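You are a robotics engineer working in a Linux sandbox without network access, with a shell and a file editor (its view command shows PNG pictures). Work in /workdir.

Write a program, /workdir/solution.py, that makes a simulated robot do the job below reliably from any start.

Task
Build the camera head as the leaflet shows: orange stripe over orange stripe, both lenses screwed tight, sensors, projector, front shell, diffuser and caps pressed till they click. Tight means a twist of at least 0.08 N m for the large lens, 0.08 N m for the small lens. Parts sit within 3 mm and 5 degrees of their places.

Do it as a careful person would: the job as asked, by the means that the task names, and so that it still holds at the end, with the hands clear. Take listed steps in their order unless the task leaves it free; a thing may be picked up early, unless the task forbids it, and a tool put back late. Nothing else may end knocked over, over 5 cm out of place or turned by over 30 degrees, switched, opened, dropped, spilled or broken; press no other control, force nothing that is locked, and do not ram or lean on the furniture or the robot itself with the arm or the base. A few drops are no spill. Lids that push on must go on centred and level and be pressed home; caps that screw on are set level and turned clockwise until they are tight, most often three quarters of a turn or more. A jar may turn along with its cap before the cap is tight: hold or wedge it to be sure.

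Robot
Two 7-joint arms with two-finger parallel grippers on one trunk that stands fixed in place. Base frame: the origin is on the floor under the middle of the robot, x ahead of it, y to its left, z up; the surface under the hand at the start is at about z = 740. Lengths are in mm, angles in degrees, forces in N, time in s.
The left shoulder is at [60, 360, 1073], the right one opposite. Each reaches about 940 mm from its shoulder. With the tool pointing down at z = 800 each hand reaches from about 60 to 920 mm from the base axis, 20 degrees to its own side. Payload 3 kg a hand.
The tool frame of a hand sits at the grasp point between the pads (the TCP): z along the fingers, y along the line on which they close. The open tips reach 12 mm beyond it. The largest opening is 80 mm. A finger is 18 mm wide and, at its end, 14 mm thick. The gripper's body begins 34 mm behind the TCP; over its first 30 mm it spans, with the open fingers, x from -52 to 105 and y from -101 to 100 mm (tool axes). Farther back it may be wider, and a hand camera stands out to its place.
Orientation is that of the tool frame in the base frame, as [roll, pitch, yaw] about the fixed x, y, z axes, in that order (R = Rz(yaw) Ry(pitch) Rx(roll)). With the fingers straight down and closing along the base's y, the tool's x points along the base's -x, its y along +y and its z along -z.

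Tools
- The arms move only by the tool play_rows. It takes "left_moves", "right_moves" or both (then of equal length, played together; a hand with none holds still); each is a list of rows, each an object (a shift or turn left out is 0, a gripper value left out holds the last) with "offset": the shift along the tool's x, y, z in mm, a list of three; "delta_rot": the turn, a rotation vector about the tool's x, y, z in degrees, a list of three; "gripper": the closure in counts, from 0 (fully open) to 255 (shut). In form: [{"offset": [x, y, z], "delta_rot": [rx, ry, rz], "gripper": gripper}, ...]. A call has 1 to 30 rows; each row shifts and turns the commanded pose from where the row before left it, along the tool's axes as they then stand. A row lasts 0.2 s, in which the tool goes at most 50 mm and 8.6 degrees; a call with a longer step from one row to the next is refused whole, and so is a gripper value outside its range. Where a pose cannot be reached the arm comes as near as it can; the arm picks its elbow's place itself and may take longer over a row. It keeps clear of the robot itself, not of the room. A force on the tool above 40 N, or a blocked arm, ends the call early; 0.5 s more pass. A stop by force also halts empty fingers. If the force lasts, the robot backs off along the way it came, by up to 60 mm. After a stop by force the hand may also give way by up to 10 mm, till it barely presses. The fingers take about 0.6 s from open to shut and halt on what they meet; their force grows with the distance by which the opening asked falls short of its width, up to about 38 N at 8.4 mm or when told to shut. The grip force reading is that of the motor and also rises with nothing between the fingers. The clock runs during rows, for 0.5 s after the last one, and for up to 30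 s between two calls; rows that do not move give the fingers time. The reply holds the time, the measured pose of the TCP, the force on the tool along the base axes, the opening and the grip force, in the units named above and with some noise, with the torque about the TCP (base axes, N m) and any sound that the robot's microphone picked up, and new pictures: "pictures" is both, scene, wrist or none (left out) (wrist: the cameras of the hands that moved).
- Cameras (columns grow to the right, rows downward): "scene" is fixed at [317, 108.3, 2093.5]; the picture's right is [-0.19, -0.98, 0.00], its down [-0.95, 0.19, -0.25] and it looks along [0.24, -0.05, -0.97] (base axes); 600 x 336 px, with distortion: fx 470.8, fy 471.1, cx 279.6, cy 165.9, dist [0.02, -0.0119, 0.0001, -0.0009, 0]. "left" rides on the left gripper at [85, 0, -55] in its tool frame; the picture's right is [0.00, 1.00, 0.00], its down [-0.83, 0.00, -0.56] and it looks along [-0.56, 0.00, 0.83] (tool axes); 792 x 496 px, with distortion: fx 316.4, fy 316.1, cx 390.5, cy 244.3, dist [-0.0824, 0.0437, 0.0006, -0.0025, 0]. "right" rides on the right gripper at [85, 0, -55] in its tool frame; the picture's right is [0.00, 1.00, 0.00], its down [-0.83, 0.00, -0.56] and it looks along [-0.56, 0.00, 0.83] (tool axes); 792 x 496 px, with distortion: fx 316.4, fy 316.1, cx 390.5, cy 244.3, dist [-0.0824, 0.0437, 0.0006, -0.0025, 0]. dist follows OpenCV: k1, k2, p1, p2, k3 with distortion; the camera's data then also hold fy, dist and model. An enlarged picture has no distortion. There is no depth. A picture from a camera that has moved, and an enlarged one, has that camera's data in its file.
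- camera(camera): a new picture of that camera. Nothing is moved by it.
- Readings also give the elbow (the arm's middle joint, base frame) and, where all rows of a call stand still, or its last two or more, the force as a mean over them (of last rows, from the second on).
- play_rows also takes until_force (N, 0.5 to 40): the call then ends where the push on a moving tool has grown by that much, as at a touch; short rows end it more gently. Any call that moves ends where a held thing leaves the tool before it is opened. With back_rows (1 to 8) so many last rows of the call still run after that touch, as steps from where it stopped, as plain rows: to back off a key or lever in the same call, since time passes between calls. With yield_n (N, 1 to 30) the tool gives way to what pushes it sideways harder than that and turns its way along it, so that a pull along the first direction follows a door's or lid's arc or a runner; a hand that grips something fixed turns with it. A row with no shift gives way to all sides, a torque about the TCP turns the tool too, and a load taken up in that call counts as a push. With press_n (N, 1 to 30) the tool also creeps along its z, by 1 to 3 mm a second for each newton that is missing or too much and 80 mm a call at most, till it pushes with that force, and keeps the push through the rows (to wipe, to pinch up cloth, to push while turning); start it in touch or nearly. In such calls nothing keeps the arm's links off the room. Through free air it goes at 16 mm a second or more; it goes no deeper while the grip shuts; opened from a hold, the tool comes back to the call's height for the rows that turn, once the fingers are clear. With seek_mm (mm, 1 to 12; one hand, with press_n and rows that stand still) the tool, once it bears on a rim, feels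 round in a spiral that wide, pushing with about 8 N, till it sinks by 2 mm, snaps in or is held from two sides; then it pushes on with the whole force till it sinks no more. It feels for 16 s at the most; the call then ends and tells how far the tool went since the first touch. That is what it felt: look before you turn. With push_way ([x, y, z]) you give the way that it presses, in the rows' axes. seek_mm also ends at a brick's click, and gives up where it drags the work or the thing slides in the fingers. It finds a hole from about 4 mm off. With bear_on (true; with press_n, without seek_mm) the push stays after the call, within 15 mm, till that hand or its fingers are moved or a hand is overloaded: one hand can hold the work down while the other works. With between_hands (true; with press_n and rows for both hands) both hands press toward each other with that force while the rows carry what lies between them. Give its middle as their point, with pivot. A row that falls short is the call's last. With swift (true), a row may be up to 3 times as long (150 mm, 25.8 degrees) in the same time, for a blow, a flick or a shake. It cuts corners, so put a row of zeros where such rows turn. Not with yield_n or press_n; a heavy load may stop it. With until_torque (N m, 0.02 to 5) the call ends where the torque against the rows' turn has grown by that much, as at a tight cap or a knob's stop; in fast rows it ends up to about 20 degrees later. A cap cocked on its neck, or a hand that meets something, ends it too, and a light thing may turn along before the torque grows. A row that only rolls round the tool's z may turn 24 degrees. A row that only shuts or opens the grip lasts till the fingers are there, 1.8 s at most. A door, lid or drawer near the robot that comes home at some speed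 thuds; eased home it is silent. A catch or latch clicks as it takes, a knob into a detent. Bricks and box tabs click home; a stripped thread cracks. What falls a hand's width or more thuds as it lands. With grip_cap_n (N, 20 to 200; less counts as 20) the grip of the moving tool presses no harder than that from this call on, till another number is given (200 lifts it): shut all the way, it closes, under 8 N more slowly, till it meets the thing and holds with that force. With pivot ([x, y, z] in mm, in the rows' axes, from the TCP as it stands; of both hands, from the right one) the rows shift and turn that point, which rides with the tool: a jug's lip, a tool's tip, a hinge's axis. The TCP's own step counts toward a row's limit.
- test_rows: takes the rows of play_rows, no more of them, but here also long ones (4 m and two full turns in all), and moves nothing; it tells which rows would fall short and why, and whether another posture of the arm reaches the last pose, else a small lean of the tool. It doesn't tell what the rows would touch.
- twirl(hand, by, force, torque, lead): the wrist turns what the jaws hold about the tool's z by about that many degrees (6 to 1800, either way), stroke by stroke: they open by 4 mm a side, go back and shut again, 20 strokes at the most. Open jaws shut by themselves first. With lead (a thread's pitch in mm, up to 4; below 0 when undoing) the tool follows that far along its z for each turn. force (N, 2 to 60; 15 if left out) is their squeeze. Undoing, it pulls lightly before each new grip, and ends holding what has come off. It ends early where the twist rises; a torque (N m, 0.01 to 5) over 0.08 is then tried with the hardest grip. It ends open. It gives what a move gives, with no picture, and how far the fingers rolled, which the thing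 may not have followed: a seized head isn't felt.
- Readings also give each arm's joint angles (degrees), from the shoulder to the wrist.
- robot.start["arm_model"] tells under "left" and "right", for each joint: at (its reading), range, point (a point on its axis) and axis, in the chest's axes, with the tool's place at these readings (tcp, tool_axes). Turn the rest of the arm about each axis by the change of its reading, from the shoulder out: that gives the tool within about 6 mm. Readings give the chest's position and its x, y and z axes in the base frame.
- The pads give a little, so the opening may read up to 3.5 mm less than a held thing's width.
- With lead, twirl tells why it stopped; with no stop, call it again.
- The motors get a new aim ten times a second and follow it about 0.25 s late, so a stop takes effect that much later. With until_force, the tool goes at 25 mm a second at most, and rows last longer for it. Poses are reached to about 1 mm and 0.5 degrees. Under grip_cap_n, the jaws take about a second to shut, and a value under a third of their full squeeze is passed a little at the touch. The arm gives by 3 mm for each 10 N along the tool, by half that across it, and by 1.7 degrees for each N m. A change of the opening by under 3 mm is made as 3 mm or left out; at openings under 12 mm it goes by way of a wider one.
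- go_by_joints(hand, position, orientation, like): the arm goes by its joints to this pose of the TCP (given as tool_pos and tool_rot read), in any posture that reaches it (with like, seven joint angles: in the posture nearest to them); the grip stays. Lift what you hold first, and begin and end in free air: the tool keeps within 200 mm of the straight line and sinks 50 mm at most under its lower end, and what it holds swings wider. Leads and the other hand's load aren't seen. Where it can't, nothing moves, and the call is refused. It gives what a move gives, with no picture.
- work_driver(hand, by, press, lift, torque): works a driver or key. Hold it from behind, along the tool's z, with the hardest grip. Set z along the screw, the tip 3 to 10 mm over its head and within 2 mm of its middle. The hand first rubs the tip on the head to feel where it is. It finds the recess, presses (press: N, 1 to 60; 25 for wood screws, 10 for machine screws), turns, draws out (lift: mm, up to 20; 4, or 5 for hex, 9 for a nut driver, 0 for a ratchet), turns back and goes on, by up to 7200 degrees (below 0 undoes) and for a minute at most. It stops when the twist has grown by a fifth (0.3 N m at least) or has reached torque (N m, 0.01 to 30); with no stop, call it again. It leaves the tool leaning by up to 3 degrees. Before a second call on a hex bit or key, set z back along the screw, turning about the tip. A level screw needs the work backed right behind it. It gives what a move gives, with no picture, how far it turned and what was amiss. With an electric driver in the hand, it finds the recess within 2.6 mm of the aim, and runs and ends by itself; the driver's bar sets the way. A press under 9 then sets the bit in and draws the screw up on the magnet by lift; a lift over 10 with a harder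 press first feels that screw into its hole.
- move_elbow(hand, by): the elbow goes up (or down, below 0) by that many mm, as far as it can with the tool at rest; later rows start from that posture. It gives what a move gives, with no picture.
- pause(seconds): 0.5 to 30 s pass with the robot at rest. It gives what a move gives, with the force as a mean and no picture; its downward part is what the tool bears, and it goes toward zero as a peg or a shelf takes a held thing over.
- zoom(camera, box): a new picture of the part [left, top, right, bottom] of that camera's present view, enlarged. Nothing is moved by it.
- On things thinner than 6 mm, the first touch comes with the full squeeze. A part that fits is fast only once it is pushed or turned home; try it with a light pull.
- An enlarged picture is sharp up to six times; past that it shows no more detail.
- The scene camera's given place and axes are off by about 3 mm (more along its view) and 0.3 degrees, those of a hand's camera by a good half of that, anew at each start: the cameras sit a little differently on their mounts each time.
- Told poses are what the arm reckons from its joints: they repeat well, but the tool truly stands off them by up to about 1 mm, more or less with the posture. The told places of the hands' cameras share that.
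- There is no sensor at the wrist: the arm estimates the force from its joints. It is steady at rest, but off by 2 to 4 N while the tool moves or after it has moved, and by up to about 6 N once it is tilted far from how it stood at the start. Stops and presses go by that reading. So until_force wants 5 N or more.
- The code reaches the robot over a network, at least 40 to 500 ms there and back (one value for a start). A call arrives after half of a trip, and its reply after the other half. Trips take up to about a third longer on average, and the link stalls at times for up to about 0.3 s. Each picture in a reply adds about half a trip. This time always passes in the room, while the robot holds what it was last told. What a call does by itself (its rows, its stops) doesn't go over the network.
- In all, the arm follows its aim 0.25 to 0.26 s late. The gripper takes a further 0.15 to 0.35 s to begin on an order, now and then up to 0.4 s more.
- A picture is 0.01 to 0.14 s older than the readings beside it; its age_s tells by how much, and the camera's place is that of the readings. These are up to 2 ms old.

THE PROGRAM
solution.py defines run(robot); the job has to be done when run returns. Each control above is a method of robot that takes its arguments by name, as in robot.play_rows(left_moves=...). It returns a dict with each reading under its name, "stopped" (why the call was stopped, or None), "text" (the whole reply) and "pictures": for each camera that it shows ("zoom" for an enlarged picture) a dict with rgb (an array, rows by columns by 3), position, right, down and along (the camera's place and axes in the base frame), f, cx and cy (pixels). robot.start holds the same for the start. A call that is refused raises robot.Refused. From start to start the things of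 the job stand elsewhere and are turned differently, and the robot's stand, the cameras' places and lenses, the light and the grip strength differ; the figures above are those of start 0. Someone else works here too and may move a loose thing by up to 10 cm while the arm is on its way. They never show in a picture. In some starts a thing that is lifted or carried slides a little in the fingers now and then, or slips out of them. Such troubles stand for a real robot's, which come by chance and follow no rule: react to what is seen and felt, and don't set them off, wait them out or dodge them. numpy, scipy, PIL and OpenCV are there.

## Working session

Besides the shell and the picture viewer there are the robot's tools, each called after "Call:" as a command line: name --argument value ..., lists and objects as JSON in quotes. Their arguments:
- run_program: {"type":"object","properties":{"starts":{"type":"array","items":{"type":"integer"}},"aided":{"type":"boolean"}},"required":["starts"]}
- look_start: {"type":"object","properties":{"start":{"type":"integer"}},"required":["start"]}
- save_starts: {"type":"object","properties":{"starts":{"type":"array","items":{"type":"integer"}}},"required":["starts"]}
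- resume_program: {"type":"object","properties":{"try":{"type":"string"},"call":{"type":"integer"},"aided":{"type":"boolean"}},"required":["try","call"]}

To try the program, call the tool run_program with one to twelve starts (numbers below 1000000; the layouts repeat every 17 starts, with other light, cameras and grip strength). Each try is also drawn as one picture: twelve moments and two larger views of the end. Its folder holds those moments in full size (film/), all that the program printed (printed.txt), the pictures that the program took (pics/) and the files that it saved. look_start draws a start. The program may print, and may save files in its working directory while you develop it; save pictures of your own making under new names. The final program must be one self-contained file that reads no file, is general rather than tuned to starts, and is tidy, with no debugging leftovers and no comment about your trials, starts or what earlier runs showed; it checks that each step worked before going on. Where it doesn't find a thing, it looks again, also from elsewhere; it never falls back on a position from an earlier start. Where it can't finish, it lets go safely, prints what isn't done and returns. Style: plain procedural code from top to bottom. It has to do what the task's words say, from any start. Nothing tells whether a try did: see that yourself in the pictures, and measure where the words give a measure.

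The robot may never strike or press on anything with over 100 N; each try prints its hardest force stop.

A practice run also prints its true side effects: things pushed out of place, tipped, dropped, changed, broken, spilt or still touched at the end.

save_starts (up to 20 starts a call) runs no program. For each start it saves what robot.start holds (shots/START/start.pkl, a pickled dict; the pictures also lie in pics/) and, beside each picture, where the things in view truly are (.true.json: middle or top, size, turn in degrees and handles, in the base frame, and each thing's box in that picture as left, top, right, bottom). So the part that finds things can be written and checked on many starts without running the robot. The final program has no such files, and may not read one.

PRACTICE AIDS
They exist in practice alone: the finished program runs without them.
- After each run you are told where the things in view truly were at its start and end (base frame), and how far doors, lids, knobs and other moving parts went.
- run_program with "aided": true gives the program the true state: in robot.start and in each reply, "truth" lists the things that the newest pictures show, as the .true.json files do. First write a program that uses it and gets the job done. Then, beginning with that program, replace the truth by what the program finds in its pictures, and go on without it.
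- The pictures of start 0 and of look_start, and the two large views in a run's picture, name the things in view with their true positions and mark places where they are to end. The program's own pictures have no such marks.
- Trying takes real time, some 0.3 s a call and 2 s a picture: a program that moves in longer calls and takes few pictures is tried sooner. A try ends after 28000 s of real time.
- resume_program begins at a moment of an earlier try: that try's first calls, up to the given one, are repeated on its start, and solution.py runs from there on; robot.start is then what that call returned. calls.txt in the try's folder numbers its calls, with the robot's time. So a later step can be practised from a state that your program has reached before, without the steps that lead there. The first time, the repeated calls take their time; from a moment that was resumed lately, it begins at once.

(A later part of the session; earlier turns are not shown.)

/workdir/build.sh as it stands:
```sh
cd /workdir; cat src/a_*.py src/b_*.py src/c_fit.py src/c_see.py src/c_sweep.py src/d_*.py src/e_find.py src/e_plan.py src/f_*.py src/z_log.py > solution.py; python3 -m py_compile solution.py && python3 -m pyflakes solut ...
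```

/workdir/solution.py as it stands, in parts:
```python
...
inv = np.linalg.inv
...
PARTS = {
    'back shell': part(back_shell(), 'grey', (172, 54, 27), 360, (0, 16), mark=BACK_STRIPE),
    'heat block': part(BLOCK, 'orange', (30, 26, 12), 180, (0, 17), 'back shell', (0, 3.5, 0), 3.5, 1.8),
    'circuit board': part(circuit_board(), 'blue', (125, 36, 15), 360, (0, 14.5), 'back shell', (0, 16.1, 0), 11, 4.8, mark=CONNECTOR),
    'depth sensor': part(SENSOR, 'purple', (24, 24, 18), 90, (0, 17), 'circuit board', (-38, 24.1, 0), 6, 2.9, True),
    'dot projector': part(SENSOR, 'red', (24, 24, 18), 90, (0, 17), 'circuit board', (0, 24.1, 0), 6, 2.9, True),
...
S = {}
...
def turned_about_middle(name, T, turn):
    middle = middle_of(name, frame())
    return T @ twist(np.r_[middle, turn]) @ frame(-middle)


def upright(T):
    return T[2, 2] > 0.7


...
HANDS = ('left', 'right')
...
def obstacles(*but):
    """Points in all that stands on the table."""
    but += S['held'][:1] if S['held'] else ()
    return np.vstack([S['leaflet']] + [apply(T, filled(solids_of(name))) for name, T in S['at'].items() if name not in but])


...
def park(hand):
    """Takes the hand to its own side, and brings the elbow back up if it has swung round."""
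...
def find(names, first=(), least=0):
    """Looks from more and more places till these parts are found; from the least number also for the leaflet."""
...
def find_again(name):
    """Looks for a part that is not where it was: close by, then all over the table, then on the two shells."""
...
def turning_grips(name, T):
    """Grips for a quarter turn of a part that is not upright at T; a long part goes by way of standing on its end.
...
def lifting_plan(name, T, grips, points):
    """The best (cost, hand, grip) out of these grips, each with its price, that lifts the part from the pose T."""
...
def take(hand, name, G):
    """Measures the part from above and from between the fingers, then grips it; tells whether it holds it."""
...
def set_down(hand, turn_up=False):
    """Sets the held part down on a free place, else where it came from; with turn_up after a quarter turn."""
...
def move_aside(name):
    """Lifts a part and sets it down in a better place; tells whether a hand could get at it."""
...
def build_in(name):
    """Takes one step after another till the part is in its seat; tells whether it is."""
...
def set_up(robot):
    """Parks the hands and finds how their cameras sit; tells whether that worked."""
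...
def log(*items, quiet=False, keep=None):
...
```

```bash
cd /workdir && cat > x_flip2.py <<'E'


def flip(name):
    global next_plan
    real_plan, done = next_plan, 0
    def pretend(name, T, points):
        P = turned_about_middle(name, T, 180 * X)
        if upright(P):
            return (0,)
        return lifting_plan(name, T, [(c, inv(T) @ P @ G) for c, G in turning_grips(name, P)], points)
    next_plan = pretend
    S['step'] = name
    for _ in range(8):
        if name in S['lost'] and not find_again(name):
            break
        T = S['at'][name]
        if T[2, 2] < -0.7:
            break
        cost, hand, G = pretend(name, T, obstacles(name))
        log('FLIP', name, round(cost, 1), hand, T)
        if cost > 100:
            move_aside(name)
        elif take(hand, name, G):
            set_down(hand, turn_up=True)
    next_plan = real_plan


def put_in(hand, name, G):
    log('UPRIGHT', name)
    set_down(hand)
    return True


def run(robot):
    set_up(robot)
    find(list(PARTS), least=6)
    for name in ('circuit board', 'front shell'):
        flip(name)
        log('FLIPPED', name, S['at'][name], S['at'][name][2, 2])
        S['lost'].add(name)
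        S['failed'] = []
        S['set down'] = set()
        print(name, build_in(name))
    for hand in HANDS:
        park(hand)
E
sh build.sh; cat x_flip2.py >> solution.py
```

```text
(no output)
```

Call:
run_program --starts '[1,4,6,9,12,15]'

```text
start 1: the program ran to its end; ended at 716 s after 359 calls; force stops 0; side effects: none; picture: runs/050_start1/film.png
truly, at the start (base frame, mm): camera back shell middle [610.0, 49.0, 753.0], turned 5.0 degrees; copper heat block middle [649.0, 180.0, 746.0], turned 25.0 degrees; circuit board middle [426.0, 288.0, 747.0], turned -111.0 degrees; end bumper middle [732.0, 208.0, 762.0], turned 143.0 degrees; end bumper middle [832.0, 350.0, 762.0], turned 54.0 degrees; depth sensor middle [753.0, 56.0, 749.0], turned 150.0 degrees; dot projector middle [671.0, 241.0, 749.0], turned 38.0 degrees; colour sensor middle [627.0, 338.0, 749.0], turned 142.0 degrees; camera front shell middle [523.0, -162.0, 758.0], turned -82.0 degrees; large lens middle [730.0, -1.0, 758.0], turned -91.0 degrees; large lens cap middle [653.0, -36.0, 746.0], turned -98.0 degrees; small lens middle [683.0, -188.0, 755.0], turned -65.0 degrees; small lens cap middle [750.0, -160.0, 746.0], turned -99.0 degrees; projector diffuser middle [736.0, -227.0, 747.0], turned -81.0 degrees
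truly, at the end (base frame, mm): camera back shell middle [610.0, 49.0, 753.0], turned 5.0 degrees; copper heat block middle [649.0, 180.0, 746.0], turned 25.0 degrees; circuit board middle [399.0, 20.0, 747.0], turned 70.0 degrees; end bumper middle [732.0, 208.0, 762.0], turned 143.0 degrees; end bumper middle [832.0, 350.0, 762.0], turned 54.0 degrees; depth sensor middle [753.0, 56.0, 749.0], turned 150.0 degrees; dot projector middle [671.0, 241.0, 749.0], turned 38.0 degrees; colour sensor middle [627.0, 338.0, 749.0], turned 142.0 degrees; camera front shell middle [514.0, -122.0, 758.0], turned 104.0 degrees; large lens middle [730.0, -1.0, 758.0], turned -91.0 degrees; large lens cap middle [653.0, -36.0, 746.0], turned -98.0 degrees; small lens middle [683.0, -188.0, 755.0], turned -65.0 degrees; small lens cap middle [750.0, -160.0, 746.0], turned -99.0 degrees; projector diffuser middle [736.0, -227.0, 747.0], turned -81.0 degrees
circuit board False
front shell True

start 4: the program ran to its end; ended at 604 s after 307 calls; force stops 0; side effects: none; picture: runs/050_start4/film.png
truly, at the start (base frame, mm): camera back shell middle [616.0, -166.0, 753.0], turned -98.0 degrees; copper heat block middle [534.0, -159.0, 746.0], turned -109.0 degrees; circuit board middle [504.0, 164.0, 747.0], turned -171.0 degrees; end bumper middle [769.0, -200.0, 762.0], turned -60.0 degrees; end bumper middle [650.0, 290.0, 762.0], turned -120.0 degrees; depth sensor middle [792.0, 58.0, 749.0], turned -83.0 degrees; dot projector middle [848.0, 95.0, 749.0], turned 141.0 degrees; colour sensor middle [838.0, 193.0, 749.0], turned -109.0 degrees; camera front shell middle [567.0, -442.0, 758.0], turned -89.0 degrees; large lens middle [705.0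, -212.0, 758.0], turned -103.0 degrees; large lens cap middle [767.0, -292.0, 746.0], turned -89.0 degrees; small lens middle [544.0, -305.0, 755.0], turned -108.0 degrees; small lens cap middle [626.0, -314.0, 746.0], turned -64.0 degrees; projector diffuser middle [682.0, -279.0, 747.0], turned -5.0 degrees
truly, at the end (base frame, mm): camera back shell middle [616.0, -166.0, 753.0], turned -98.0 degrees; copper heat block middle [534.0, -159.0, 746.0], turned -109.0 degrees; circuit board middle [500.0, -20.0, 747.0], turned 59.0 degrees; end bumper middle [769.0, -200.0, 762.0], turned -60.0 degrees; end bumper middle [650.0, 290.0, 762.0], turned -120.0 degrees; depth sensor middle [792.0, 58.0, 749.0], turned -83.0 degrees; dot projector middle [848.0, 95.0, 749.0], turned 141.0 degrees; colour sensor middle [838.0, 193.0, 749.0], turned -109.0 degrees; camera front shell middle [381.0, -179.0, 758.0], turned -78.0 degrees; large lens middle [705.0, -212.0, 758.0], turned -103.0 degrees; large lens cap middle [767.0, -292.0, 746.0], turned -89.0 degrees; small lens middle [544.0, -305.0, 755.0], turned -108.0 degrees; small lens cap middle [626.0, -314.0, 746.0], turned -64.0 degrees; projector diffuser middle [682.0, -279.0, 747.0], turned -5.0 degrees
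circuit board False
front shell True

start 6: the program ran to its end; ended at 473 s after 269 calls; force stops 0; side effects: none; picture: runs/050_start6/film.png
truly, at the start (base frame, mm): camera back shell middle [680.0, -83.0, 753.0], turned -93.0 degrees; copper heat block middle [718.0, 94.0, 746.0], turned 114.0 degrees; circuit board middle [521.0, 11.0, 747.0], turned -29.0 degrees; end bumper middle [600.0, 201.0, 762.0], turned -166.0 degrees; end bumper middle [668.0, 244.0, 762.0], turned 131.0 degrees; depth sensor middle [754.0, -29.0, 749.0], turned -65.0 degrees; dot projector middle [769.0, 197.0, 749.0], turned -51.0 degrees; colour sensor middle [743.0, 249.0, 749.0], turned 6.0 degrees; camera front shell middle [603.0, -297.0, 758.0], turned -119.0 degrees; large lens middle [806.0, -106.0, 758.0], turned -66.0 degrees; large lens cap middle [802.0, -222.0, 746.0], turned 103.0 degrees; small lens middle [740.0, -225.0, 755.0], turned -82.0 degrees; small lens cap middle [769.0, -292.0, 746.0], turned -89.0 degrees; projector diffuser middle [704.0, -317.0, 747.0], turned -78.0 degrees; leaflet middle [974.0, 20.0, 873.0], turned -96.0 degrees
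truly, at the end (base frame, mm): camera back shell middle [680.0, -83.0, 753.0], turned -93.0 degrees; copper heat block middle [718.0, 94.0, 746.0], turned 114.0 degrees; circuit board middle [520.0, -40.0, 747.0], turned -83.0 degrees; end bumper middle [600.0, 201.0, 762.0], turned -166.0 degrees; end bumper middle [668.0, 244.0, 762.0], turned 131.0 degrees; depth sensor middle [754.0, -29.0, 749.0], turned -65.0 degrees; dot projector middle [769.0, 197.0, 749.0], turned -51.0 degrees; colour sensor middle [743.0, 249.0, 749.0], turned 6.0 degrees; camera front shell middle [382.0, -139.0, 817.0], turned 60.0 degrees; large lens middle [806.0, -106.0, 758.0], turned -66.0 degrees; large lens cap middle [802.0, -222.0, 746.0], turned 103.0 degrees; small lens middle [740.0, -225.0, 755.0], turned -82.0 degrees; small lens cap middle [769.0, -292.0, 746.0], turned -89.0 degrees; projector diffuser middle [704.0, -317.0, 747.0], turned -78.0 degrees
circuit board False
front shell False

start 9: the program ran to its end; ended at 517 s after 366 calls; force stops 1, the hardest at 41 N; side effects: none; picture: runs/050_start9/film.png
truly, at the start (base frame, mm): camera back shell middle [619.0, -57.0, 753.0], turned 83.0 degrees; copper heat block middle [698.0, 52.0, 746.0], turned -152.0 degrees; circuit board middle [643.0, 417.0, 747.0], turned 12.0 degrees; end bumper middle [757.0, 352.0, 762.0], turned -118.0 degrees; end bumper middle [591.0, 65.0, 762.0], turned -81.0 degrees; depth sensor middle [703.0, 115.0, 749.0], turned 129.0 degrees; dot projector middle [843.0, 236.0, 749.0], turned -44.0 degrees; colour sensor middle [893.0, 366.0, 749.0], turned -62.0 degrees; camera front shell middle [490.0, -180.0, 758.0], turned -108.0 degrees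; large lens middle [733.0, -39.0, 758.0], turned -74.0 degrees; large lens cap middle [747.0, -113.0, 746.0], turned 39.0 degrees; small lens middle [649.0, -216.0, 752.0], turned 139.0 degrees; small lens cap middle [819.0, -131.0, 746.0], turned -63.0 degrees; projector diffuser middle [623.0, -263.0, 747.0], turned -127.0 degrees
truly, at the end (base frame, mm): camera back shell middle [619.0, -57.0, 753.0], turned 83.0 degrees; copper heat block middle [698.0, 52.0, 746.0], turned -152.0 degrees; circuit board middle [441.0, 21.0, 747.0], turned -135.0 degrees; end bumper middle [757.0, 352.0, 762.0], turned -118.0 degrees; end bumper middle [591.0, 65.0, 762.0], turned -81.0 degrees; depth sensor middle [703.0, 115.0, 749.0], turned 129.0 degrees; dot projector middle [843.0, 236.0, 749.0], turned -44.0 degrees; colour sensor middle [893.0, 366.0, 749.0], turned -62.0 degrees; camera front shell middle [461.0, -160.0, 817.0], turned 47.0 degrees; large lens middle [733.0, -39.0, 758.0], turned -74.0 degrees; large lens cap middle [747.0, -113.0, 746.0], turned 39.0 degrees; small lens middle [649.0, -216.0, 752.0], turned 139.0 degrees; small lens cap middle [819.0, -131.0, 746.0], turned -63.0 degrees; projector diffuser middle [623.0, -263.0, 747.0], turned -127.0 degrees
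circuit board False
front shell False

start 12: the program ran to its end; ended at 594 s after 315 calls; force stops 0; side effects: none; picture: runs/050_start12/film.png
truly, at the start (base frame, mm): camera back shell middle [665.0, -155.0, 753.0], turned -106.0 degrees; copper heat block middle [553.0, 101.0, 746.0], turned -7.0 degrees; circuit board middle [461.0, 185.0, 747.0], turned 119.0 degrees; end bumper middle [544.0, -94.0, 762.0], turned 8.0 degrees; end bumper middle [470.0, -77.0, 762.0], turned 28.0 degrees; depth sensor middle [742.0, -23.0, 749.0], turned -1.0 degrees; dot projector middle [615.0, 88.0, 749.0], turned 158.0 degrees; colour sensor middle [756.0, 196.0, 749.0], turned -21.0 degrees; camera front shell middle [598.0, -448.0, 758.0], turned -92.0 degrees; large lens middle [546.0, -273.0, 758.0], turned 35.0 degrees; large lens cap middle [666.0, -290.0, 746.0], turned 23.0 degrees; small lens middle [564.0, -339.0, 755.0], turned -79.0 degrees; small lens cap middle [715.0, -378.0, 746.0], turned 114.0 degrees; projector diffuser middle [656.0, -360.0, 747.0], turned -66.0 degrees; leaflet middle [911.0, -239.0, 873.0], turned -101.0 degrees
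truly, at the end (base frame, mm): camera back shell middle [665.0, -155.0, 753.0], turned -106.0 degrees; copper heat block middle [553.0, 101.0, 746.0], turned -7.0 degrees; circuit board middle [421.0, -221.0, 747.0], turned -45.0 degrees; end bumper middle [544.0, -94.0, 762.0], turned 8.0 degrees; end bumper middle [470.0, -77.0, 762.0], turned 28.0 degrees; depth sensor middle [742.0, -23.0, 749.0], turned -1.0 degrees; dot projector middle [615.0, 88.0, 749.0], turned 158.0 degrees; colour sensor middle [756.0, 196.0, 749.0], turned -21.0 degrees; camera front shell middle [400.0, 79.0, 758.0], turned -43.0 degrees; large lens middle [546.0, -273.0, 758.0], turned 35.0 degrees; large lens cap middle [666.0, -290.0, 746.0], turned 23.0 degrees; small lens middle [564.0, -339.0, 755.0], turned -79.0 degrees; small lens cap middle [715.0, -378.0, 746.0], turned 114.0 degrees; projector diffuser middle [656.0, -360.0, 747.0], turned -66.0 degrees
circuit board False
front shell True

start 15: the program ran to its end; ended at 934 s after 433 calls; force stops 0; side effects: none; picture: runs/050_start15/film.png
truly, at the start (base frame, mm): camera back shell middle [593.0, -28.0, 753.0], turned -86.0 degrees; copper heat block middle [422.0, 153.0, 746.0], turned -37.0 degrees; circuit board middle [597.0, 364.0, 747.0], turned 3.0 degrees; end bumper middle [595.0, 132.0, 762.0], turned 133.0 degrees; end bumper middle [730.0, 4.0, 762.0], turned -156.0 degrees; depth sensor middle [695.0, 88.0, 749.0], turned -61.0 degrees; dot projector middle [621.0, 206.0, 749.0], turned -22.0 degrees; colour sensor middle [725.0, 148.0, 749.0], turned -65.0 degrees; camera front shell middle [540.0, -258.0, 758.0], turned -85.0 degrees; large lens middle [749.0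, -100.0, 758.0], turned -53.0 degrees; large lens cap middle [663.0, -161.0, 746.0], turned -29.0 degrees; small lens middle [690.0, -289.0, 755.0], turned -101.0 degrees; small lens cap middle [777.0, -198.0, 746.0], turned 30.0 degrees; projector diffuser middle [643.0, -286.0, 747.0], turned -108.0 degrees
truly, at the end (base frame, mm): camera back shell middle [593.0, -28.0, 753.0], turned -86.0 degrees; circuit board middle [440.0, -21.0, 747.0], turned -128.0 degrees; end bumper middle [595.0, 132.0, 762.0], turned 133.0 degrees; end bumper middle [730.0, 4.0, 762.0], turned -156.0 degrees; depth sensor middle [695.0, 88.0, 749.0], turned -61.0 degrees; dot projector middle [621.0, 206.0, 749.0], turned -22.0 degrees; colour sensor middle [725.0, 148.0, 749.0], turned -65.0 degrees; camera front shell middle [544.0, 392.0, 758.0], turned -115.0 degrees; large lens middle [749.0, -100.0, 758.0], turned -53.0 degrees; large lens cap middle [663.0, -161.0, 746.0], turned -29.0 degrees; small lens middle [690.0, -289.0, 755.0], turned -101.0 degrees; small lens cap middle [777.0, -198.0, 746.0], turned 30.0 degrees; projector diffuser middle [643.0, -286.0, 747.0], turned -108.0 degrees
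circuit board False
front shell False
```

```bash
cd /workdir; for d in runs/050_*; do echo $d; awk '/FLIP/,0' $d/log.txt | cut -c1-150 | awk '!s[$1 $2]++' | grep -v "lifted\|at grip\|gripped\|look " | awk '!($2=="in" && $4>0.7) && !($2=="clings?" && $3>0.7) && !($2=="inspect" && $5>0.8)' | sed 's/circuit board/cb/; s/front shell/fs/; s/#[0-9]*$//' | cut -c1-100 | tr '\n' ';'; echo; done | cut -c1-3500
```

```text
runs/050_start1
47 FLIP cb 51.7 left (426.9 287.7 740.0 y-111.2);69 set down cb (402.7 27.0 802.5 y-111.0 lean90);82 FLIP cb 34.2 left (402.7 27.0 802.5 y-111.0 lean90);97 set down cb (400.0 20.0 766.5 y-110.6);101 SLID cb [-0.8 -0.1 0.4 0 0.3 0.1] False;108 clings? 0.67 [0.54 0.27] ;110 FLIPPED cb (400.0 20.0 755.0 y-110.6) -1.0000000000000007;122 close cb 0.0 [0 0 7.5] (0.0 0.0 0.0 y-0.0) ;216 base 0.94 (611.9 49.5 740.0 y4.7);216 close cb 0.0 [0 0 7.5] (0.0 0.0 0.0 y-0.0) ;234 close cb 0.0 [0 0 7.5] (0.0 0.0 0.0 y-0.0) ;234 FLIP fs 40.6 right (523.3 -162.2 740.0 y-81.4);265 in hand 0.29 0.94 [1.34 -1.69 -1.11] ;265 SLID fs [1.3 -0.1 -1.7 0.3 -1.1 -0.1] True;267 set down fs (522.8 -137.8 816.5 y-81.2 lean90);280 FLIP fs 34.1 right (522.8 -137.8 816.5 y-81.2 lean90);294 SLID fs [0.5 -0.1 -2.3 0 -1.5 0.2] True;296 set down fs (520.0 -120.0 777.9 y178.9);303 SLID fs [-1.2 0 1.1 -0.1 1.8 -0.1] False;312 wide right [0.7 -0.6 30.5 0 -0.1 0] 742 -69 (636.5 -121.9 799.0 y-1.1 lean122) [15.6, 83.2, 3.9,;313 wide right [1.6 -1.1 29.7 0 -0.1 0] 742 -69 (636.5 -121.9 799.0 y-1.1 lean122) [15.5, 85.0, 4.5,;313 FLIPPED fs (520.0 -120.0 776.0 y178.9) -1.0000000000000004;322 close fs 0.9 [520.2 -119.3 758.9] (520.0 -119.3 776.9 y-1.1) ;342 close fs 0.9 [520.1 -119.4 758.6] (520.0 -119.4 776.6 y178.9) ;342 plan fs True 40.9 right (0, 148);364 any rest 0.76 0.79 (519.6 -119.3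 776.0 y-1.1);364 inspect fs 0.76 (519.9 -119.3 776.0 y178.9) [-0.2 -0.1 -0.1] ;378 SLID fs [-0.8 -0.1 -1.4 0 -0.9 -0.1] True;380 set down fs (515.7 -102.5 816.5 y103.9 lean90);394 clings? 0.24 [0.21 0.19] ;395 plan fs True 34.2 right (0, 58);400 any rest 0.18 0.3 (524.1 -140.1 816.5 y103.7 lean90);400 inspect fs 0.3 (524.1 -140.1 816.5 y103.7 lean90) [0 0.8 -0.4] ;417 close fs 0.63 [542.2 -206.2 757.4] (542.0 -206.9 775.3 y-75.7) ;437 close fs 0.82 [544.2 -216.7 759.1] (544.0 -216.8 777.1 y-76.1) ;437 plan fs True 39.7 right (180, 148);464 SLID fs [-0.1 -0.2 -1.6 0 -1.1 -0.2] True;466 set down fs (515.7 -102.5 816.5 y-76.0 lean90);478 clings? 0.26 [0.24 0.21] ;480 plan fs True 34.2 right (-180, 58);484 any rest 0.17 0.27 (522.8 -140.7 816.5 y103.6 lean90);484 inspect fs 0.27 (522.8 -140.7 816.5 y103.6 lean90) [0 -2.3 0] ;501 close fs 0.54 [543.3 -209.7 755.9] (544.0 -209.5 737.9 y104.0) ;523 close fs 0.93 [543.8 -216.8 759] (543.7 -216.9 777.0 y-76.0) ;523 plan fs True 39.7 right (-180, 148);551 SLID fs [-0.1 -0.1 -1.6 0.1 -0.8 -0.1] True;553 set down fs (515.6 -102.5 816.5 y-75.9 lean90);564 clings? 0.21 [0.2 0.19] ;566 plan fs True 34.2 right (180, 58);571 any rest 0.24 0.27 (526.3 -140.0 816.5 y104.8 lean90);571 inspect fs 0.24 (519.3 -108.7 816.5 y106.5 lean90) [0 2.1 180] ;588 close fs 0.55 [542.3 -211.2 760.3] (542.1 -209.4 778.2 y103.0) ;610 close fs 0.91 [544 -216.9 758.8] (543.9 -217.0 776.8 y-75.9) ;610 plan fs True 39.7 right (180, 148);641 set down fs (515.6 -102.5 816.5 y-75.9 lean90);645 SLID fs [-0.6 0.1 0.8 0.2 0.2 -0.1] False;654 plan fs True 34.2 right (-180, 58);659 plan fs True 34.2 right (0, 58);672 set down fs (520.0 -120.0 740.0 y104.5);686 plan fs True 3.7 right (0, 0);701 UPRIGHT fs;701 set down fs (520.0 -120.0 740.0 y104.3);709 clings? 0.41 [0.32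 0.28] ;
runs/050_start12
49 FLIP cb 49.7 right (460.8 184.0 740.0 y119.2);57 any rest 0.13 0.19 (454.9 188.3 740.0 y-135.7);57 inspect cb 0.19 (454.9 188.3 740.0 y-135.7) [6.6 3.1 105.2] ;72 close cb 0.79 [424.6 123.9 747.1] (425.1 124.3 739.7 y135.5 lean5) ;91 close cb 0.83 [424.4 124 748.2] (424.5 124.0 740.7 y135.4) ;91 FLIP cb 50.1 right (424.4 124.0 740.0 y135.4);116 SLID cb [0 0 0 -0.1 1.5 -0.1] True;118 set down cb (422.6 -227.0 802.5 y110.4 lean90);123 SLID cb [-0.6 0 -0.2 0 -1.4 0] False;132 FLIP cb 34.6 right (422.6 -227.0 802.5 y110.4 lean90);148 set down cb (420.0 -220.0 766.6 y135.2);161 clings? 0.64 [0.36 0.4] ;163 FLIPPED cb (420.0 -220.0 755.0 y135.2) -1.0000000000000002;175 close cb 0.39 [513.7 -129.9 809.8] (514.7 -137.3 809.1 y96.5 lean85) ;275 base 0.95 (665.3 -155.9 740.0 y-106.0);275 close cb 0.0 [0 0 7.5] (0.0 0.0 0.0 y-0.0) ;294 close cb 0.0 [0 0 7.5] (0.0 0.0 0.0 y-0.0) ;294 FLIP fs 39.8 right (597.9 -448.8 740.0 y-92.4);323 set down fs (406.9 63.4 816.5 y-67.3 lean90);342 FLIP fs 33.9 right (406.9 63.4 816.5 y-67.3 lean90);344 wide right [-22.8 0.3 17.9 -0.4 57.9 -0.1] 501 11 (381.2 125.0 954.0 y112.7) [42.7, 53.5, 43.3, ;345 wide right [-22.8 0.2 17.8 -0.4 57.9 -0.1] 501 11 (381.2 125.0 954.0 y112.7) [42.8, 53.6, 43.3, ;345 FLIP fs 68.9 right (406.9 63.4 816.5 y-67.3 lean90);347 wide right [-22.8 0.2 17.8 -0.4 57.9 -0.1] 501 11 (381.2 125.0 954.0 y112.7) [42.8, 53.6, 43.3, ;348 wide right [-22.8 0.2 17.8 -0.4 57.9 -0.1] 501 11 (381.2 125.0 954.0 y112.7) [42.8, 53.6, 43.3, ;348 FLIP fs 103.9 right (406.9 63.4 816.5 y-67.3 lean90);348 aside fs 0.5;350 wide right [-16.5 0.2 19.7 -0.4 57.9 -0.1] 505 11 (378.8 130.7 955.9 y112.7) [42.8, 53.6, 43.3, ;351 wide right [-16.5 0.2 19.7 -0.4 57.9 -0.1] 505 11 (378.8 130.7 955.9 y112.7) [42.8, 53.6, 43.3,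 ;351 aside fs 6.6;354 wide right [7.8 585.9 33.8 56 37.8 -101.7] 263 -31 (380.0 -440.0 970.0 y-0.0) [42.8, 53.6, 43.3,;375 set down fs (386.9 123.4 816.5 y-67.4 lean90);387 FLIP fs 39.7 right (386.9 123.4 816.5 y-67.4 lean90);395 any rest 0.73 0.76 (386.0 124.6 816.5 y112.5 lean90);395 inspect fs 0.73 (386.0 124.7 816.5 y-67.3 lean90) [0 -0.3 0] ;410 SLID fs [0.2 -0.1 -1.3 0.3 -0.3 -0.1] True;412 set down fs (380.0 140.0 776.0 y-17.0);416 wide right [94.6 1.1 -56.2 -1.6 -3.4 1.1] 515 54 (321.7 157.8 793.9 y162.7 lean122) [86.7, 26.0,;428 FLIPPED fs (380.0 140.0 776.0 y-17.0) -0.9999999999999997;432 wide right [116.1 -20.5 86.9 94.4 9.9 -134.1] 589 -104 (400.0 195.0 905.0 y-0.0 lean168) [91.0, ;433 wide right [116.1 -20.5 86.9 94.3 9.9 -134] 589 -104 (400.0 195.0 905.0 y-0.0 lean168) [91.0, 34;434 wide right [165.1 34.5 97.3 94.3 9.9 -134] 576 -97 (450.0 140.0 905.0 y-0.0 lean168) [91.0, 34.9;435 wide right [165 34.5 97.3 94.3 9.9 -134] 576 -97 (450.0 140.0 905.0 y-0.0 lean168) [91.0, 34.9, ;437 wide right [116.2 89.5 87 94.3 9.9 -134] 502 -98 (400.0 85.0 905.0 y-0.0 lean168) [91.0, 34.9, -;438 wide right [116.2 89.5 87 94.3 9.9 -134] 502 -98 (400.0 85.0 905.0 y-0.0 lean168) [91.0, 34.9, -;442 wide right [111.7 614.5 125.9 80.1 12.3 -143.7] 263 -31 (380.0 -440.0 970.0 y-0.0) [91.0, 34.9, ;452 found fs 0.91 (380.2 139.1 776.0 y162.9) 1;461 close fs 0.96 [380.3 139.3 758] (380.3 139.5 776.0 y-17.2) ;482 close fs 0.96 [380.1 139.4 758.1] (380.1 139.6 776.1 y-17.2) ;482 plan fs True 40.9 right (180, 148);517 set down fs (386.6 92.1 816.5 y-42.1 lean90);522 SLID fs [-0.6 0.1 1 0.1 0.4 0] False;532 plan fs True 34.3 right (-180, 58);548 set down fs (400.0 80.0 740.0 y-42.3);562 plan fs True 1.7 right (1
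runs/050_start15
46 FLIP cb 59.8 left (597.1 363.4 740.0 y2.5);68 set down cb (444.5 -14.0 802.5 y52.7 lean90);74 SLID cb [0.6 0.1 -0.5 0.1 -0.2 -0.1] False;82 FLIP cb 34.3 left (444.5 -14.0 802.5 y52.7 lean90);97 set down cb (440.0 -20.0 766.6 y52.4);108 clings? 0.69 [0.36 0.44] ;110 FLIPPED cb (440.0 -20.0 755.0 y52.4) -0.9999999999999999;122 close cb 0.0 [0 0 7.5] (0.0 0.0 0.0 y-0.0) ;137 ELBOW left [121.2, 43.2, -131.0, 163.0, 39.3, 55.5, -43.5];142 now [10.3, -33.6, -27.2, 164.3, -19.9, 48.2, 1.0] (380.0 439.8 970.5 y0.1);227 base 0.95 (592.7 -28.7 740.0 y-85.7);227 close cb 0.24 [581.5 73 807.8] (574.2 74.9 806.9 y113.1 lean84) ;250 close cb 0.0 [0 0 7.5] (0.0 0.0 0.0 y-0.0) ;250 FLIP fs 39.6 left (540.1 -258.7 740.0 y-84.5);282 set down fs (498.4 317.9 816.5 y-85.0 lean90);288 SLID fs [-0.3 0 -0.8 0.1 -2.2 0] False;296 clings? 0.41 [0.26 0.22] ;297 FLIP fs 34.3 left (498.4 317.9 816.5 y-85.0 lean90);310 SLID fs [0.6 -0.2 -1.8 0.2 -1.3 -0.2] True;312 set down fs (420.0 -220.0 776.1 y40.2);320 SLID fs [-1 0 0.9 0.2 1.5 0] False;329 FLIPPED fs (420.0 -220.0 776.0 y40.2) -0.9999999999999999;339 close fs 0.92 [421.6 -221.3 758.3] (421.7 -221.4 776.3 y40.2) ;360 close fs 0.94 [421.5 -221.3 758.2] (421.6 -221.4 776.2 y40.2) ;360 plan fs False 6.9 right (0, 180);394 set down fs (480.0 -220.0 776.0 y65.2);405 plan fs True 39.8 left (-180, 148);424 SLID fs [0.3 0 -2 -0.1 -1.7 0.1] True;425 set down fs (492.4 283.7 816.5 y65.0 lean90);438 clings? 0.22 [0.21 0.18] ;439 plan fs True 34.8 left (-180, 58);444 any rest 0.33 0.35 (505.8 321.9 816.5 y-114.0 lean90);444 inspect fs 0.33 (503.7 292.6 816.5 y68.7 lean90) [0 -6.5 0] ;461 close fs 0.95 [542.6 390.8 757.7] (542.6 390.8 775.7 y65.1) ;481 close fs 0.94 [542.4 391 758.3] (542.5 391.1 776.3 y-115.0) ;481 plan fs True 40.2 left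 (0, 148);509 SLID fs [0 0 -1.7 -0.1 -1.7 0] True;511 set down fs (492.3 283.7 816.5 y-115.2 lean90);522 clings? 0.23 [0.17 0.19] ;524 plan fs True 34.8 left (0, 58);529 any rest 0.31 0.37 (513.0 321.1 816.5 y-116.1 lean90);529 inspect fs 0.31 (502.7 290.8 816.5 y-113.1 lean90) [0 6.4 0] ;546 close fs 0.95 [545.3 392 757.4] (545.2 391.9 775.4 y65.0) ;568 close fs 0.94 [545 392 758.3] (545.1 392.1 776.3 y-115.1) ;568 plan fs True 40.2 left (0, 148);596 SLID fs [0 0 -1.6 0 -1.9 0] True;598 set down fs (492.4 283.7 816.5 y-115.1 lean90);610 clings? 0.26 [0.22 0.2] ;612 plan fs True 34.8 left (0, 58);617 any rest 0.31 0.36 (511.3 320.4 816.5 y-115.7 lean90);617 inspect fs 0.36 (511.3 320.4 816.5 y-115.7 lean90) [0 1.6 0.9] ;635 close fs 0.88 [543 391.4 756.7] (543.2 391.6 774.7 y-115.1) ;657 close fs 0.96 [543 391.9 758.4] (542.9 392.0 776.4 y-115.1) ;657 plan fs True 40.2 left (0, 148);686 SLID fs [-0.2 -0.1 -1.5 0 -1.4 -0.1] True;688 set down fs (492.4 283.7 816.5 y-115.1 lean90);699 clings? 0.26 [0.22 0.15] ;701 plan fs True 34.8 left (0, 58);706 any rest 0.36 0.35 (509.2 320.4 816.5 y-115.8 lean90);706 inspect fs 0.36 (503.8 292.9 816.5 y69.2 lean90) [0 6.4 179.9] ;723 close fs 0.88 [542.9 390.5 756.6] (542.9 390.8 774.6 y-114.9) ;743 close fs 0.93 [542.7 391.1 758.4] (542.8 391.1 776.4 y65.1) ;743 plan fs True 40.2 left (-180, 148);772 SLID fs [-0.3 0 -1.5 -0.1 -1.6 0] True;773 set down fs (492.4 283.7 816.5 y64.9 lean90);785 clings? 0.25 [0.22 0.18] ;787 plan fs True 34.8 left (180, 58);792 any rest 0.35 0.37 (510.9 319.9 816.5 y-115.4 lean90);792 inspect fs 0.35 (503.7 293.1 816.5 y68.6 lean90) [0 -6.3 0] ;809 close fs 0.47 [542.4 387.7 756.5] (543.3 388.1 738.5 y65.0 lean3) ;830 clo
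runs/050_start4
44 FLIP cb 52.4 left (503.9 164.6 740.0 y-170.8);65 set down cb (506.2 -15.8 802.5 y-146.1 lean90);70 SLID cb [-0.9 0 0.4 -0.1 -0.9 -0.1] False;79 FLIP cb 34.7 left (506.2 -15.8 802.5 y-146.1 lean90);86 ELBOW left [108.7, 55.9, -119.1, 161.0, 52.2, 66.4, -53.5];90 now [10.1, -33.7, -27.1, 164.5, -19.8, 47.9, 0.6] (380.0 440.2 970.5 y-0.0);106 set down cb (500.0 -20.0 767.5 y-121.3);118 clings? 0.69 [0.42 0.5] ;120 FLIPPED cb (500.0 -20.0 755.0 y-121.3) -1.0000000000000007;131 close cb 0.0 [0 0 7.5] (0.0 0.0 0.0 y-0.0) ;236 close cb 0.0 [0 0 7.5] (0.0 0.0 0.0 y-0.0) ;255 base 0.93 (615.5 -165.9 740.0 y-98.4);255 close cb 0.0 [0 0 7.5] (0.0 0.0 0.0 y-0.0) ;255 FLIP fs 39.8 right (566.4 -441.7 740.0 y-89.9);283 set down fs (387.7 -196.3 816.5 y-64.6 lean90);285 stopped stopped in row 4 (right hand): the held thing left the tool; the commanded pose is now t;285 DROPPED fs 30.9 (566.9 -488.6 883.2 y90.4 lean148) (567.3 -488.1 798.7 y90.5 lean148);297 close fs 0.88 [567.9 -438.6 757.7] (568.1 -438.6 739.7 y-89.9) ;316 close fs 0.84 [567.7 -438.6 757.5] (567.8 -438.6 739.5 y-89.8) ;316 FLIP fs 39.8 right (567.7 -438.6 740.0 y-89.8);344 set down fs (387.7 -196.3 816.5 y-64.8 lean90);348 stopped stopped in row 15 (right hand): the held thing left the tool; the commanded pose is now ;348 DROPPED fs 35.6 (434.7 -267.4 892.7 y107.2 lean150) (567.5 -485.2 798.6 y90.2 lean148);360 close fs 0.91 [462.6 -354.9 757.3] (462.9 -354.8 739.3 y-76.6) ;380 close fs 0.89 [462.3 -355 757.6] (462.3 -355.0 739.6 y-76.8) ;380 FLIP fs 40.0 right (462.3 -355.0 740.0 y-76.8);408 set down fs (384.1 -197.5 816.5 y-76.7 lean90);413 SLID fs [-0.8 -0.1 0 -0.1 -0.2 0.1] False;421 FLIP fs 34.3 right (384.1 -197.5 816.5 y-76.7 lean90);427 ELBOW right [-141.9, 49.4, 123.6, 161.7, -46.2, 61.0, 20.8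];432 now [-5.8, -31.2, -9.3, 165.2, -6.7, 45.6, -9.3] (379.5 -440.0 970.1 y0.2);438 any rest 0.64 0.68 (384.3 -197.8 816.5 y103.2 lean90);438 inspect fs 0.64 (384.2 -197.8 816.5 y-76.9 lean90) [0 0 0] ;454 set down fs (380.0 -180.0 776.0 y-76.8);467 FLIPPED fs (380.0 -180.0 776.0 y-76.8) -0.9999999999999999;478 close fs 0.94 [379 -179.4 758.3] (378.9 -179.5 776.3 y-77.5) ;498 close fs 0.94 [379.2 -179.3 758.1] (379.1 -179.4 776.1 y-77.5) ;498 plan fs True 59.4 right (-180, 148);528 set down fs (376.1 -162.4 816.5 y-77.5 lean90);541 plan fs True 34.3 right (-180, 58);545 any rest 0.79 0.8 (375.2 -162.9 816.5 y-77.8 lean90);545 inspect fs 0.79 (375.2 -162.9 816.5 y-77.9 lean90) [0 -1 0] ;561 set down fs (380.0 -180.0 740.0 y-77.9);574 plan fs True 1.5 right (180, 0);589 UPRIGHT fs;589 set down fs (380.0 -180.0 740.0 y-78.1);
runs/050_start6
50 FLIP cb 70.6 right (521.4 14.1 740.0 y-25.4);66 set down cb (520.8 -47.5 802.5 y96.1 lean90);84 FLIP cb 34.0 right (520.8 -47.5 802.5 y96.1 lean90);89 any rest 0.72 0.72 (520.8 -46.8 802.5 y96.2 lean90);89 inspect cb 0.72 (520.8 -46.8 802.5 y96.2 lean90) [0 -0.1 0] ;104 set down cb (520.0 -40.0 766.8 y96.2);109 SLID cb [-0.8 -0.1 0.4 -0.1 0.5 -0.1] False;116 clings? 0.5 [0.55 0.52] ;118 FLIPPED cb (520.0 -40.0 755.0 y96.2) -1.0000000000000007;130 close cb 0.0 [0 0 7.5] (0.0 0.0 0.0 y-0.0) ;240 base 0.92 (680.4 -82.1 740.0 y-92.5);240 close cb 0.0 [0 0 7.5] (0.0 0.0 0.0 y-0.0) ;259 close cb 0.0 [0 0 7.5] (0.0 0.0 0.0 y-0.0) ;259 FLIP fs 75.6 right (603.0 -296.6 740.0 y-119.1);287 set down fs (538.7 -258.0 816.5 y-94.2 lean90);292 SLID fs [-0.8 -0.1 0.4 -0.1 0 0] False;302 FLIP fs 34.2 right (538.7 -258.0 816.5 y-94.2 lean90);318 set down fs (540.0 -240.0 776.0 y-119.2);323 SLID fs [-0.9 0 0.6 0 0.8 0] False;333 FLIPPED fs (540.0 -240.0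 776.0 y-119.2) -1.0000000000000002;344 close fs 0.93 [540.5 -239.5 758.4] (540.7 -239.7 776.4 y60.7) ;365 close fs 0.93 [540.7 -239.5 758.5] (540.7 -239.6 776.5 y-119.3) ;365 plan fs True 39.8 left (0, 148);398 SLID fs [-0.5 0.1 -1.2 -0.2 -0.1 0.2] True;400 set down fs (371.0 -155.6 816.5 y-119.8 lean90);415 plan fs True 33.9 left (0, 58);417 wide left [-52 1.1 15.3 0 58 -0.5] 522 -16 (370.7 -156.3 954.0 y-119.8) [71.6, 51.2, 6.6, 66.0, ;418 wide left [-52 1.1 15.6 -0.1 58.1 -0.5] 522 -16 (370.7 -156.3 954.0 y-119.8) [71.7, 51.3, 6.5, 6;418 plan fs True 68.9 left (0, 58);420 wide left [-52 1.1 15.6 -0.1 58.1 -0.5] 522 -16 (370.7 -156.3 954.0 y-119.8) [71.7, 51.3, 6.5, 6;421 wide left [-52 1.1 15.6 -0.1 58.1 -0.5] 522 -16 (370.7 -156.3 954.0 y-119.8) [71.7, 51.3, 6.5, 6;421 plan fs True 103.9 left (0, 58);423 wide left [-52 1.1 15.6 -0.1 58.1 -0.5] 522 -16 (370.7 -156.3 954.0 y-119.8) [71.7, 51.3, 6.5, 6;424 wide left [-52.1 1 15.6 -0.1 58.1 -0.5] 522 -16 (370.7 -156.3 954.0 y-119.8) [71.7, 51.3, 6.5, 6;424 plan fs True 138.9 left (0, 58);426 wide left [-52.1 1 15.6 -0.1 58.1 -0.5] 522 -16 (370.7 -156.3 954.0 y-119.8) [71.7, 51.3, 6.5, 6;427 wide left [-52 1.1 15.6 -0.1 58.1 -0.5] 522 -16 (370.7 -156.3 954.0 y-119.8) [71.7, 51.3, 6.5, 6;427 plan fs True 173.9 left (0, 58);429 wide left [-52 1.1 15.5 -0.1 58.1 -0.5] 522 -16 (370.7 -156.3 954.0 y-119.8) [71.7, 51.3, 6.5, 6;430 wide left [-52.1 1 15.6 -0.1 58.1 -0.5] 522 -16 (370.7 -156.3 954.0 y-119.8) [71.7, 51.3, 6.5, 6;430 plan fs True 208.9 left (0, 58);432 wide left [-52 1.1 15.6 -0.1 58.1 -0.5] 522 -16 (370.7 -156.3 954.0 y-119.8) [71.7, 51.3, 6.5, 6;433 wide left [-52 1.1 15.6 -0.1 58.1 -0.5] 522 -16 (370.7 -156.3 954.0 y-119.8) [71.7, 51.3, 6.5, 6;433 plan fs True 243.9 left (0, 58);436 wide left [-52.1 1 15.6 -0.1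 58.1 -0.5] 522 -16 (370.7 -156.3 954.0 y-119.8) [71.7, 51.3, 6.5, 6;436 plan fs True 278.9 left (0, 58);439 wide left [-52 1.1 15.6 -0.1 58.1 -0.5] 522 -16 (370.7 -156.3 954.0 y-119.8) [71.7, 51.3, 6.5, 6;440 wide left [-52 1.1 15.6 -0.1 58.1 -0.5] 522 -16 (370.7 -156.3 954.0 y-119.8) [71.7, 51.3, 6.5, 6;440 plan fs True 313.9 left (0, 58);442 wide left [-52 1.1 15.6 -0.1 58.1 -0.5] 522 -16 (370.7 -156.3 954.0 y-119.8) [71.7, 51.3, 6.5, 6;443 wide left [-52 1.1 15.6 -0.1 58.1 -0.5] 522 -16 (370.7 -156.3 954.0 y-119.8) [71.7, 51.3, 6.5, 6;443 plan fs True 348.9 left (0, 58);445 wide left [-52 1.1 15.6 -0.1 58.1 -0.5] 522 -16 (370.7 -156.3 954.0 y-119.8) [71.7, 51.3, 6.5, 6;446 wide left [-52 1.1 15.5 -0.1 58.1 -0.5] 522 -16 (370.7 -156.3 
runs/050_start9
47 FLIP cb 128.1 left (642.2 417.4 740.0 y11.8);47 aside cb 7.7;68 set down cb (440.0 60.0 740.0 y-38.2);71 stopped stopped in row 11 (left hand): the held thing left the tool; the commanded pose is now th;71 DROPPED cb 0.0 (529.4 216.4 810.7 y-16.3) (643.0 416.3 779.3 y11.8);80 close cb 0.75 [551.4 259.8 747.8] (551.4 259.9 740.3 y-5.5) ;96 close cb 0.84 [551.4 259.7 747.6] (551.4 259.8 740.1 y-5.6) ;96 FLIP cb 57.5 left (551.4 259.7 740.0 y-5.6);124 set down cb (442.7 27.0 802.5 y69.3 lean90);139 FLIP cb 34.2 left (442.7 27.0 802.5 y69.3 lean90);143 any rest 0.77 0.45 (444.3 26.8 802.5 y-110.6 lean90);143 inspect cb 0.77 (443.7 27.1 802.5 y69.5 lean90) [0 -0.9 0] ;158 set down cb (440.0 20.0 767.5 y44.5);169 clings? 0.56 [0.39 0.37] ;171 FLIPPED cb (440.0 20.0 755.0 y44.5) -0.9999999999999996;182 close cb 0.55 [539.3 44.9 815.1] (540.0 37.4 814.5 y94.7 lean85) ;202 close cb 0.3 [549.8 46.7 818.1] (556.4 47.3 821.4 y-165.1 lean117) ;291 base 0.9 (618.7 -57.0 740.0 y83.6);291 close cb 0.29 [597.4 9 795] (604.9 8.8 795.8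 y155.0 lean97) ;311 close cb 0.0 [0 0 7.5] (0.0 0.0 0.0 y-0.0) ;311 FLIP fs 38.8 left (490.4 -180.4 740.0 y-107.5);329 any rest 0.79 0.79 (488.8 -179.9 740.0 y-107.5);329 inspect fs 0.79 (488.8 -179.9 740.0 y-107.5) [0.1 -1.6 -0.1] ;344 set down fs (472.2 -146.7 816.5 y-132.6 lean90);358 FLIP fs 34.1 left (472.2 -146.7 816.5 y-132.6 lean90);362 wide left [-49.6 -2.1 11.2 1 58.6 0.4] 578 -34 (447.3 -173.8 954.0 y-132.6) [114.6, 87.5, -84.7,;363 wide left [-49.5 -2.1 11.2 1 58.8 0.4] 578 -34 (447.3 -173.8 954.0 y-132.6) [114.6, 87.6, -84.7,;363 FLIP fs 69.1 left (472.2 -146.7 816.5 y-132.6 lean90);364 wide left [-29.7 -632.9 23.7 -61.7 29.7 116.6] 263 31 (380.0 440.0 970.0 y-0.0) [116.2, 89.2, -8;366 wide left [-39.2 -14.6 7.9 2 55.8 -3.5] 578 -34 (447.3 -173.8 954.0 y-132.6) [116.2, 89.1, -88.0;366 FLIP fs 104.5 left (472.2 -146.7 816.5 y-132.6 lean90);366 aside fs 1.6;367 wide left [-30.1 -632.8 23.9 -61.6 29.7 116.5] 263 31 (380.0 440.0 970.0 y-0.0) [116.2, 89.1, -8;368 wide left [-30.1 -632.7 23.9 -61.6 29.7 116.5] 263 31 (380.0 440.0 970.0 y-0.0) [116.2, 89.1, -8;370 wide left [-57.8 -14.6 9.8 2 55.8 -3.5] 575 -35 (460.0 -160.0 955.9 y-132.6) [116.2, 89.1, -88.0;370 aside fs 6.8;373 wide left [-30.1 -632.7 23.9 -61.6 29.7 116.5] 263 31 (380.0 440.0 970.0 y-0.0) [116.2, 89.1, -8;374 wide left [-30.1 -632.7 23.9 -61.6 29.7 116.5] 263 31 (380.0 440.0 970.0 y-0.0) [116.2, 89.1, -8;375 wide right [298.4 -125.6 -15.2 -1 -0.6 44.8] 421 -26 (497.2 -119.5 955.9 y47.4) [-16.2, -29.9, 5;375 aside fs 7.2;378 wide right [180.8 242.7 -15.3 -0.1 -1.5 134.4] 354 59 (419.5 -122.8 955.9 y137.4) [-16.1, -29.9,;378 aside fs 7.8;383 wide left [69.7 -57.2 9 -41.7 45 78.5] 629 54 (500.5 -197.2 955.9 y-42.6) [115.9, 89.1, -88.0, 7;384 wide left [69.6 -57.3 9 -41.7 45 78.5] 629 54 (500.5 -197.2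 955.9 y-42.6) [115.9, 89.1, -88.0, 7;384 FLIP fs 104.5 left (472.2 -146.7 816.5 y-132.6 lean90);384 aside fs 9.8;386 wide left [-30.5 -632.2 23.1 -61.8 30 116.1] 263 31 (380.0 440.0 970.0 y-0.0) [115.9, 89.1, -88.;387 wide left [-30.5 -632.2 23.1 -61.8 30 116.1] 263 31 (380.0 440.0 970.0 y-0.0) [115.9, 89.1, -88.;388 stopped stopped in row 3 (right hand): the force on the tool passed its limit at 41 N (the readi;388 aside fs 12.7;391 stopped stopped in row 4 (left hand): the arm was blocked (arm near the other arm); the commande;391 wide left [36.9 36.8 14.5 44.9 40.1 -89.7] 522 -124 (419.5 -122.8 955.9 y137.4) [115.6, 88.0, -8;392 stopped stopped in r
```

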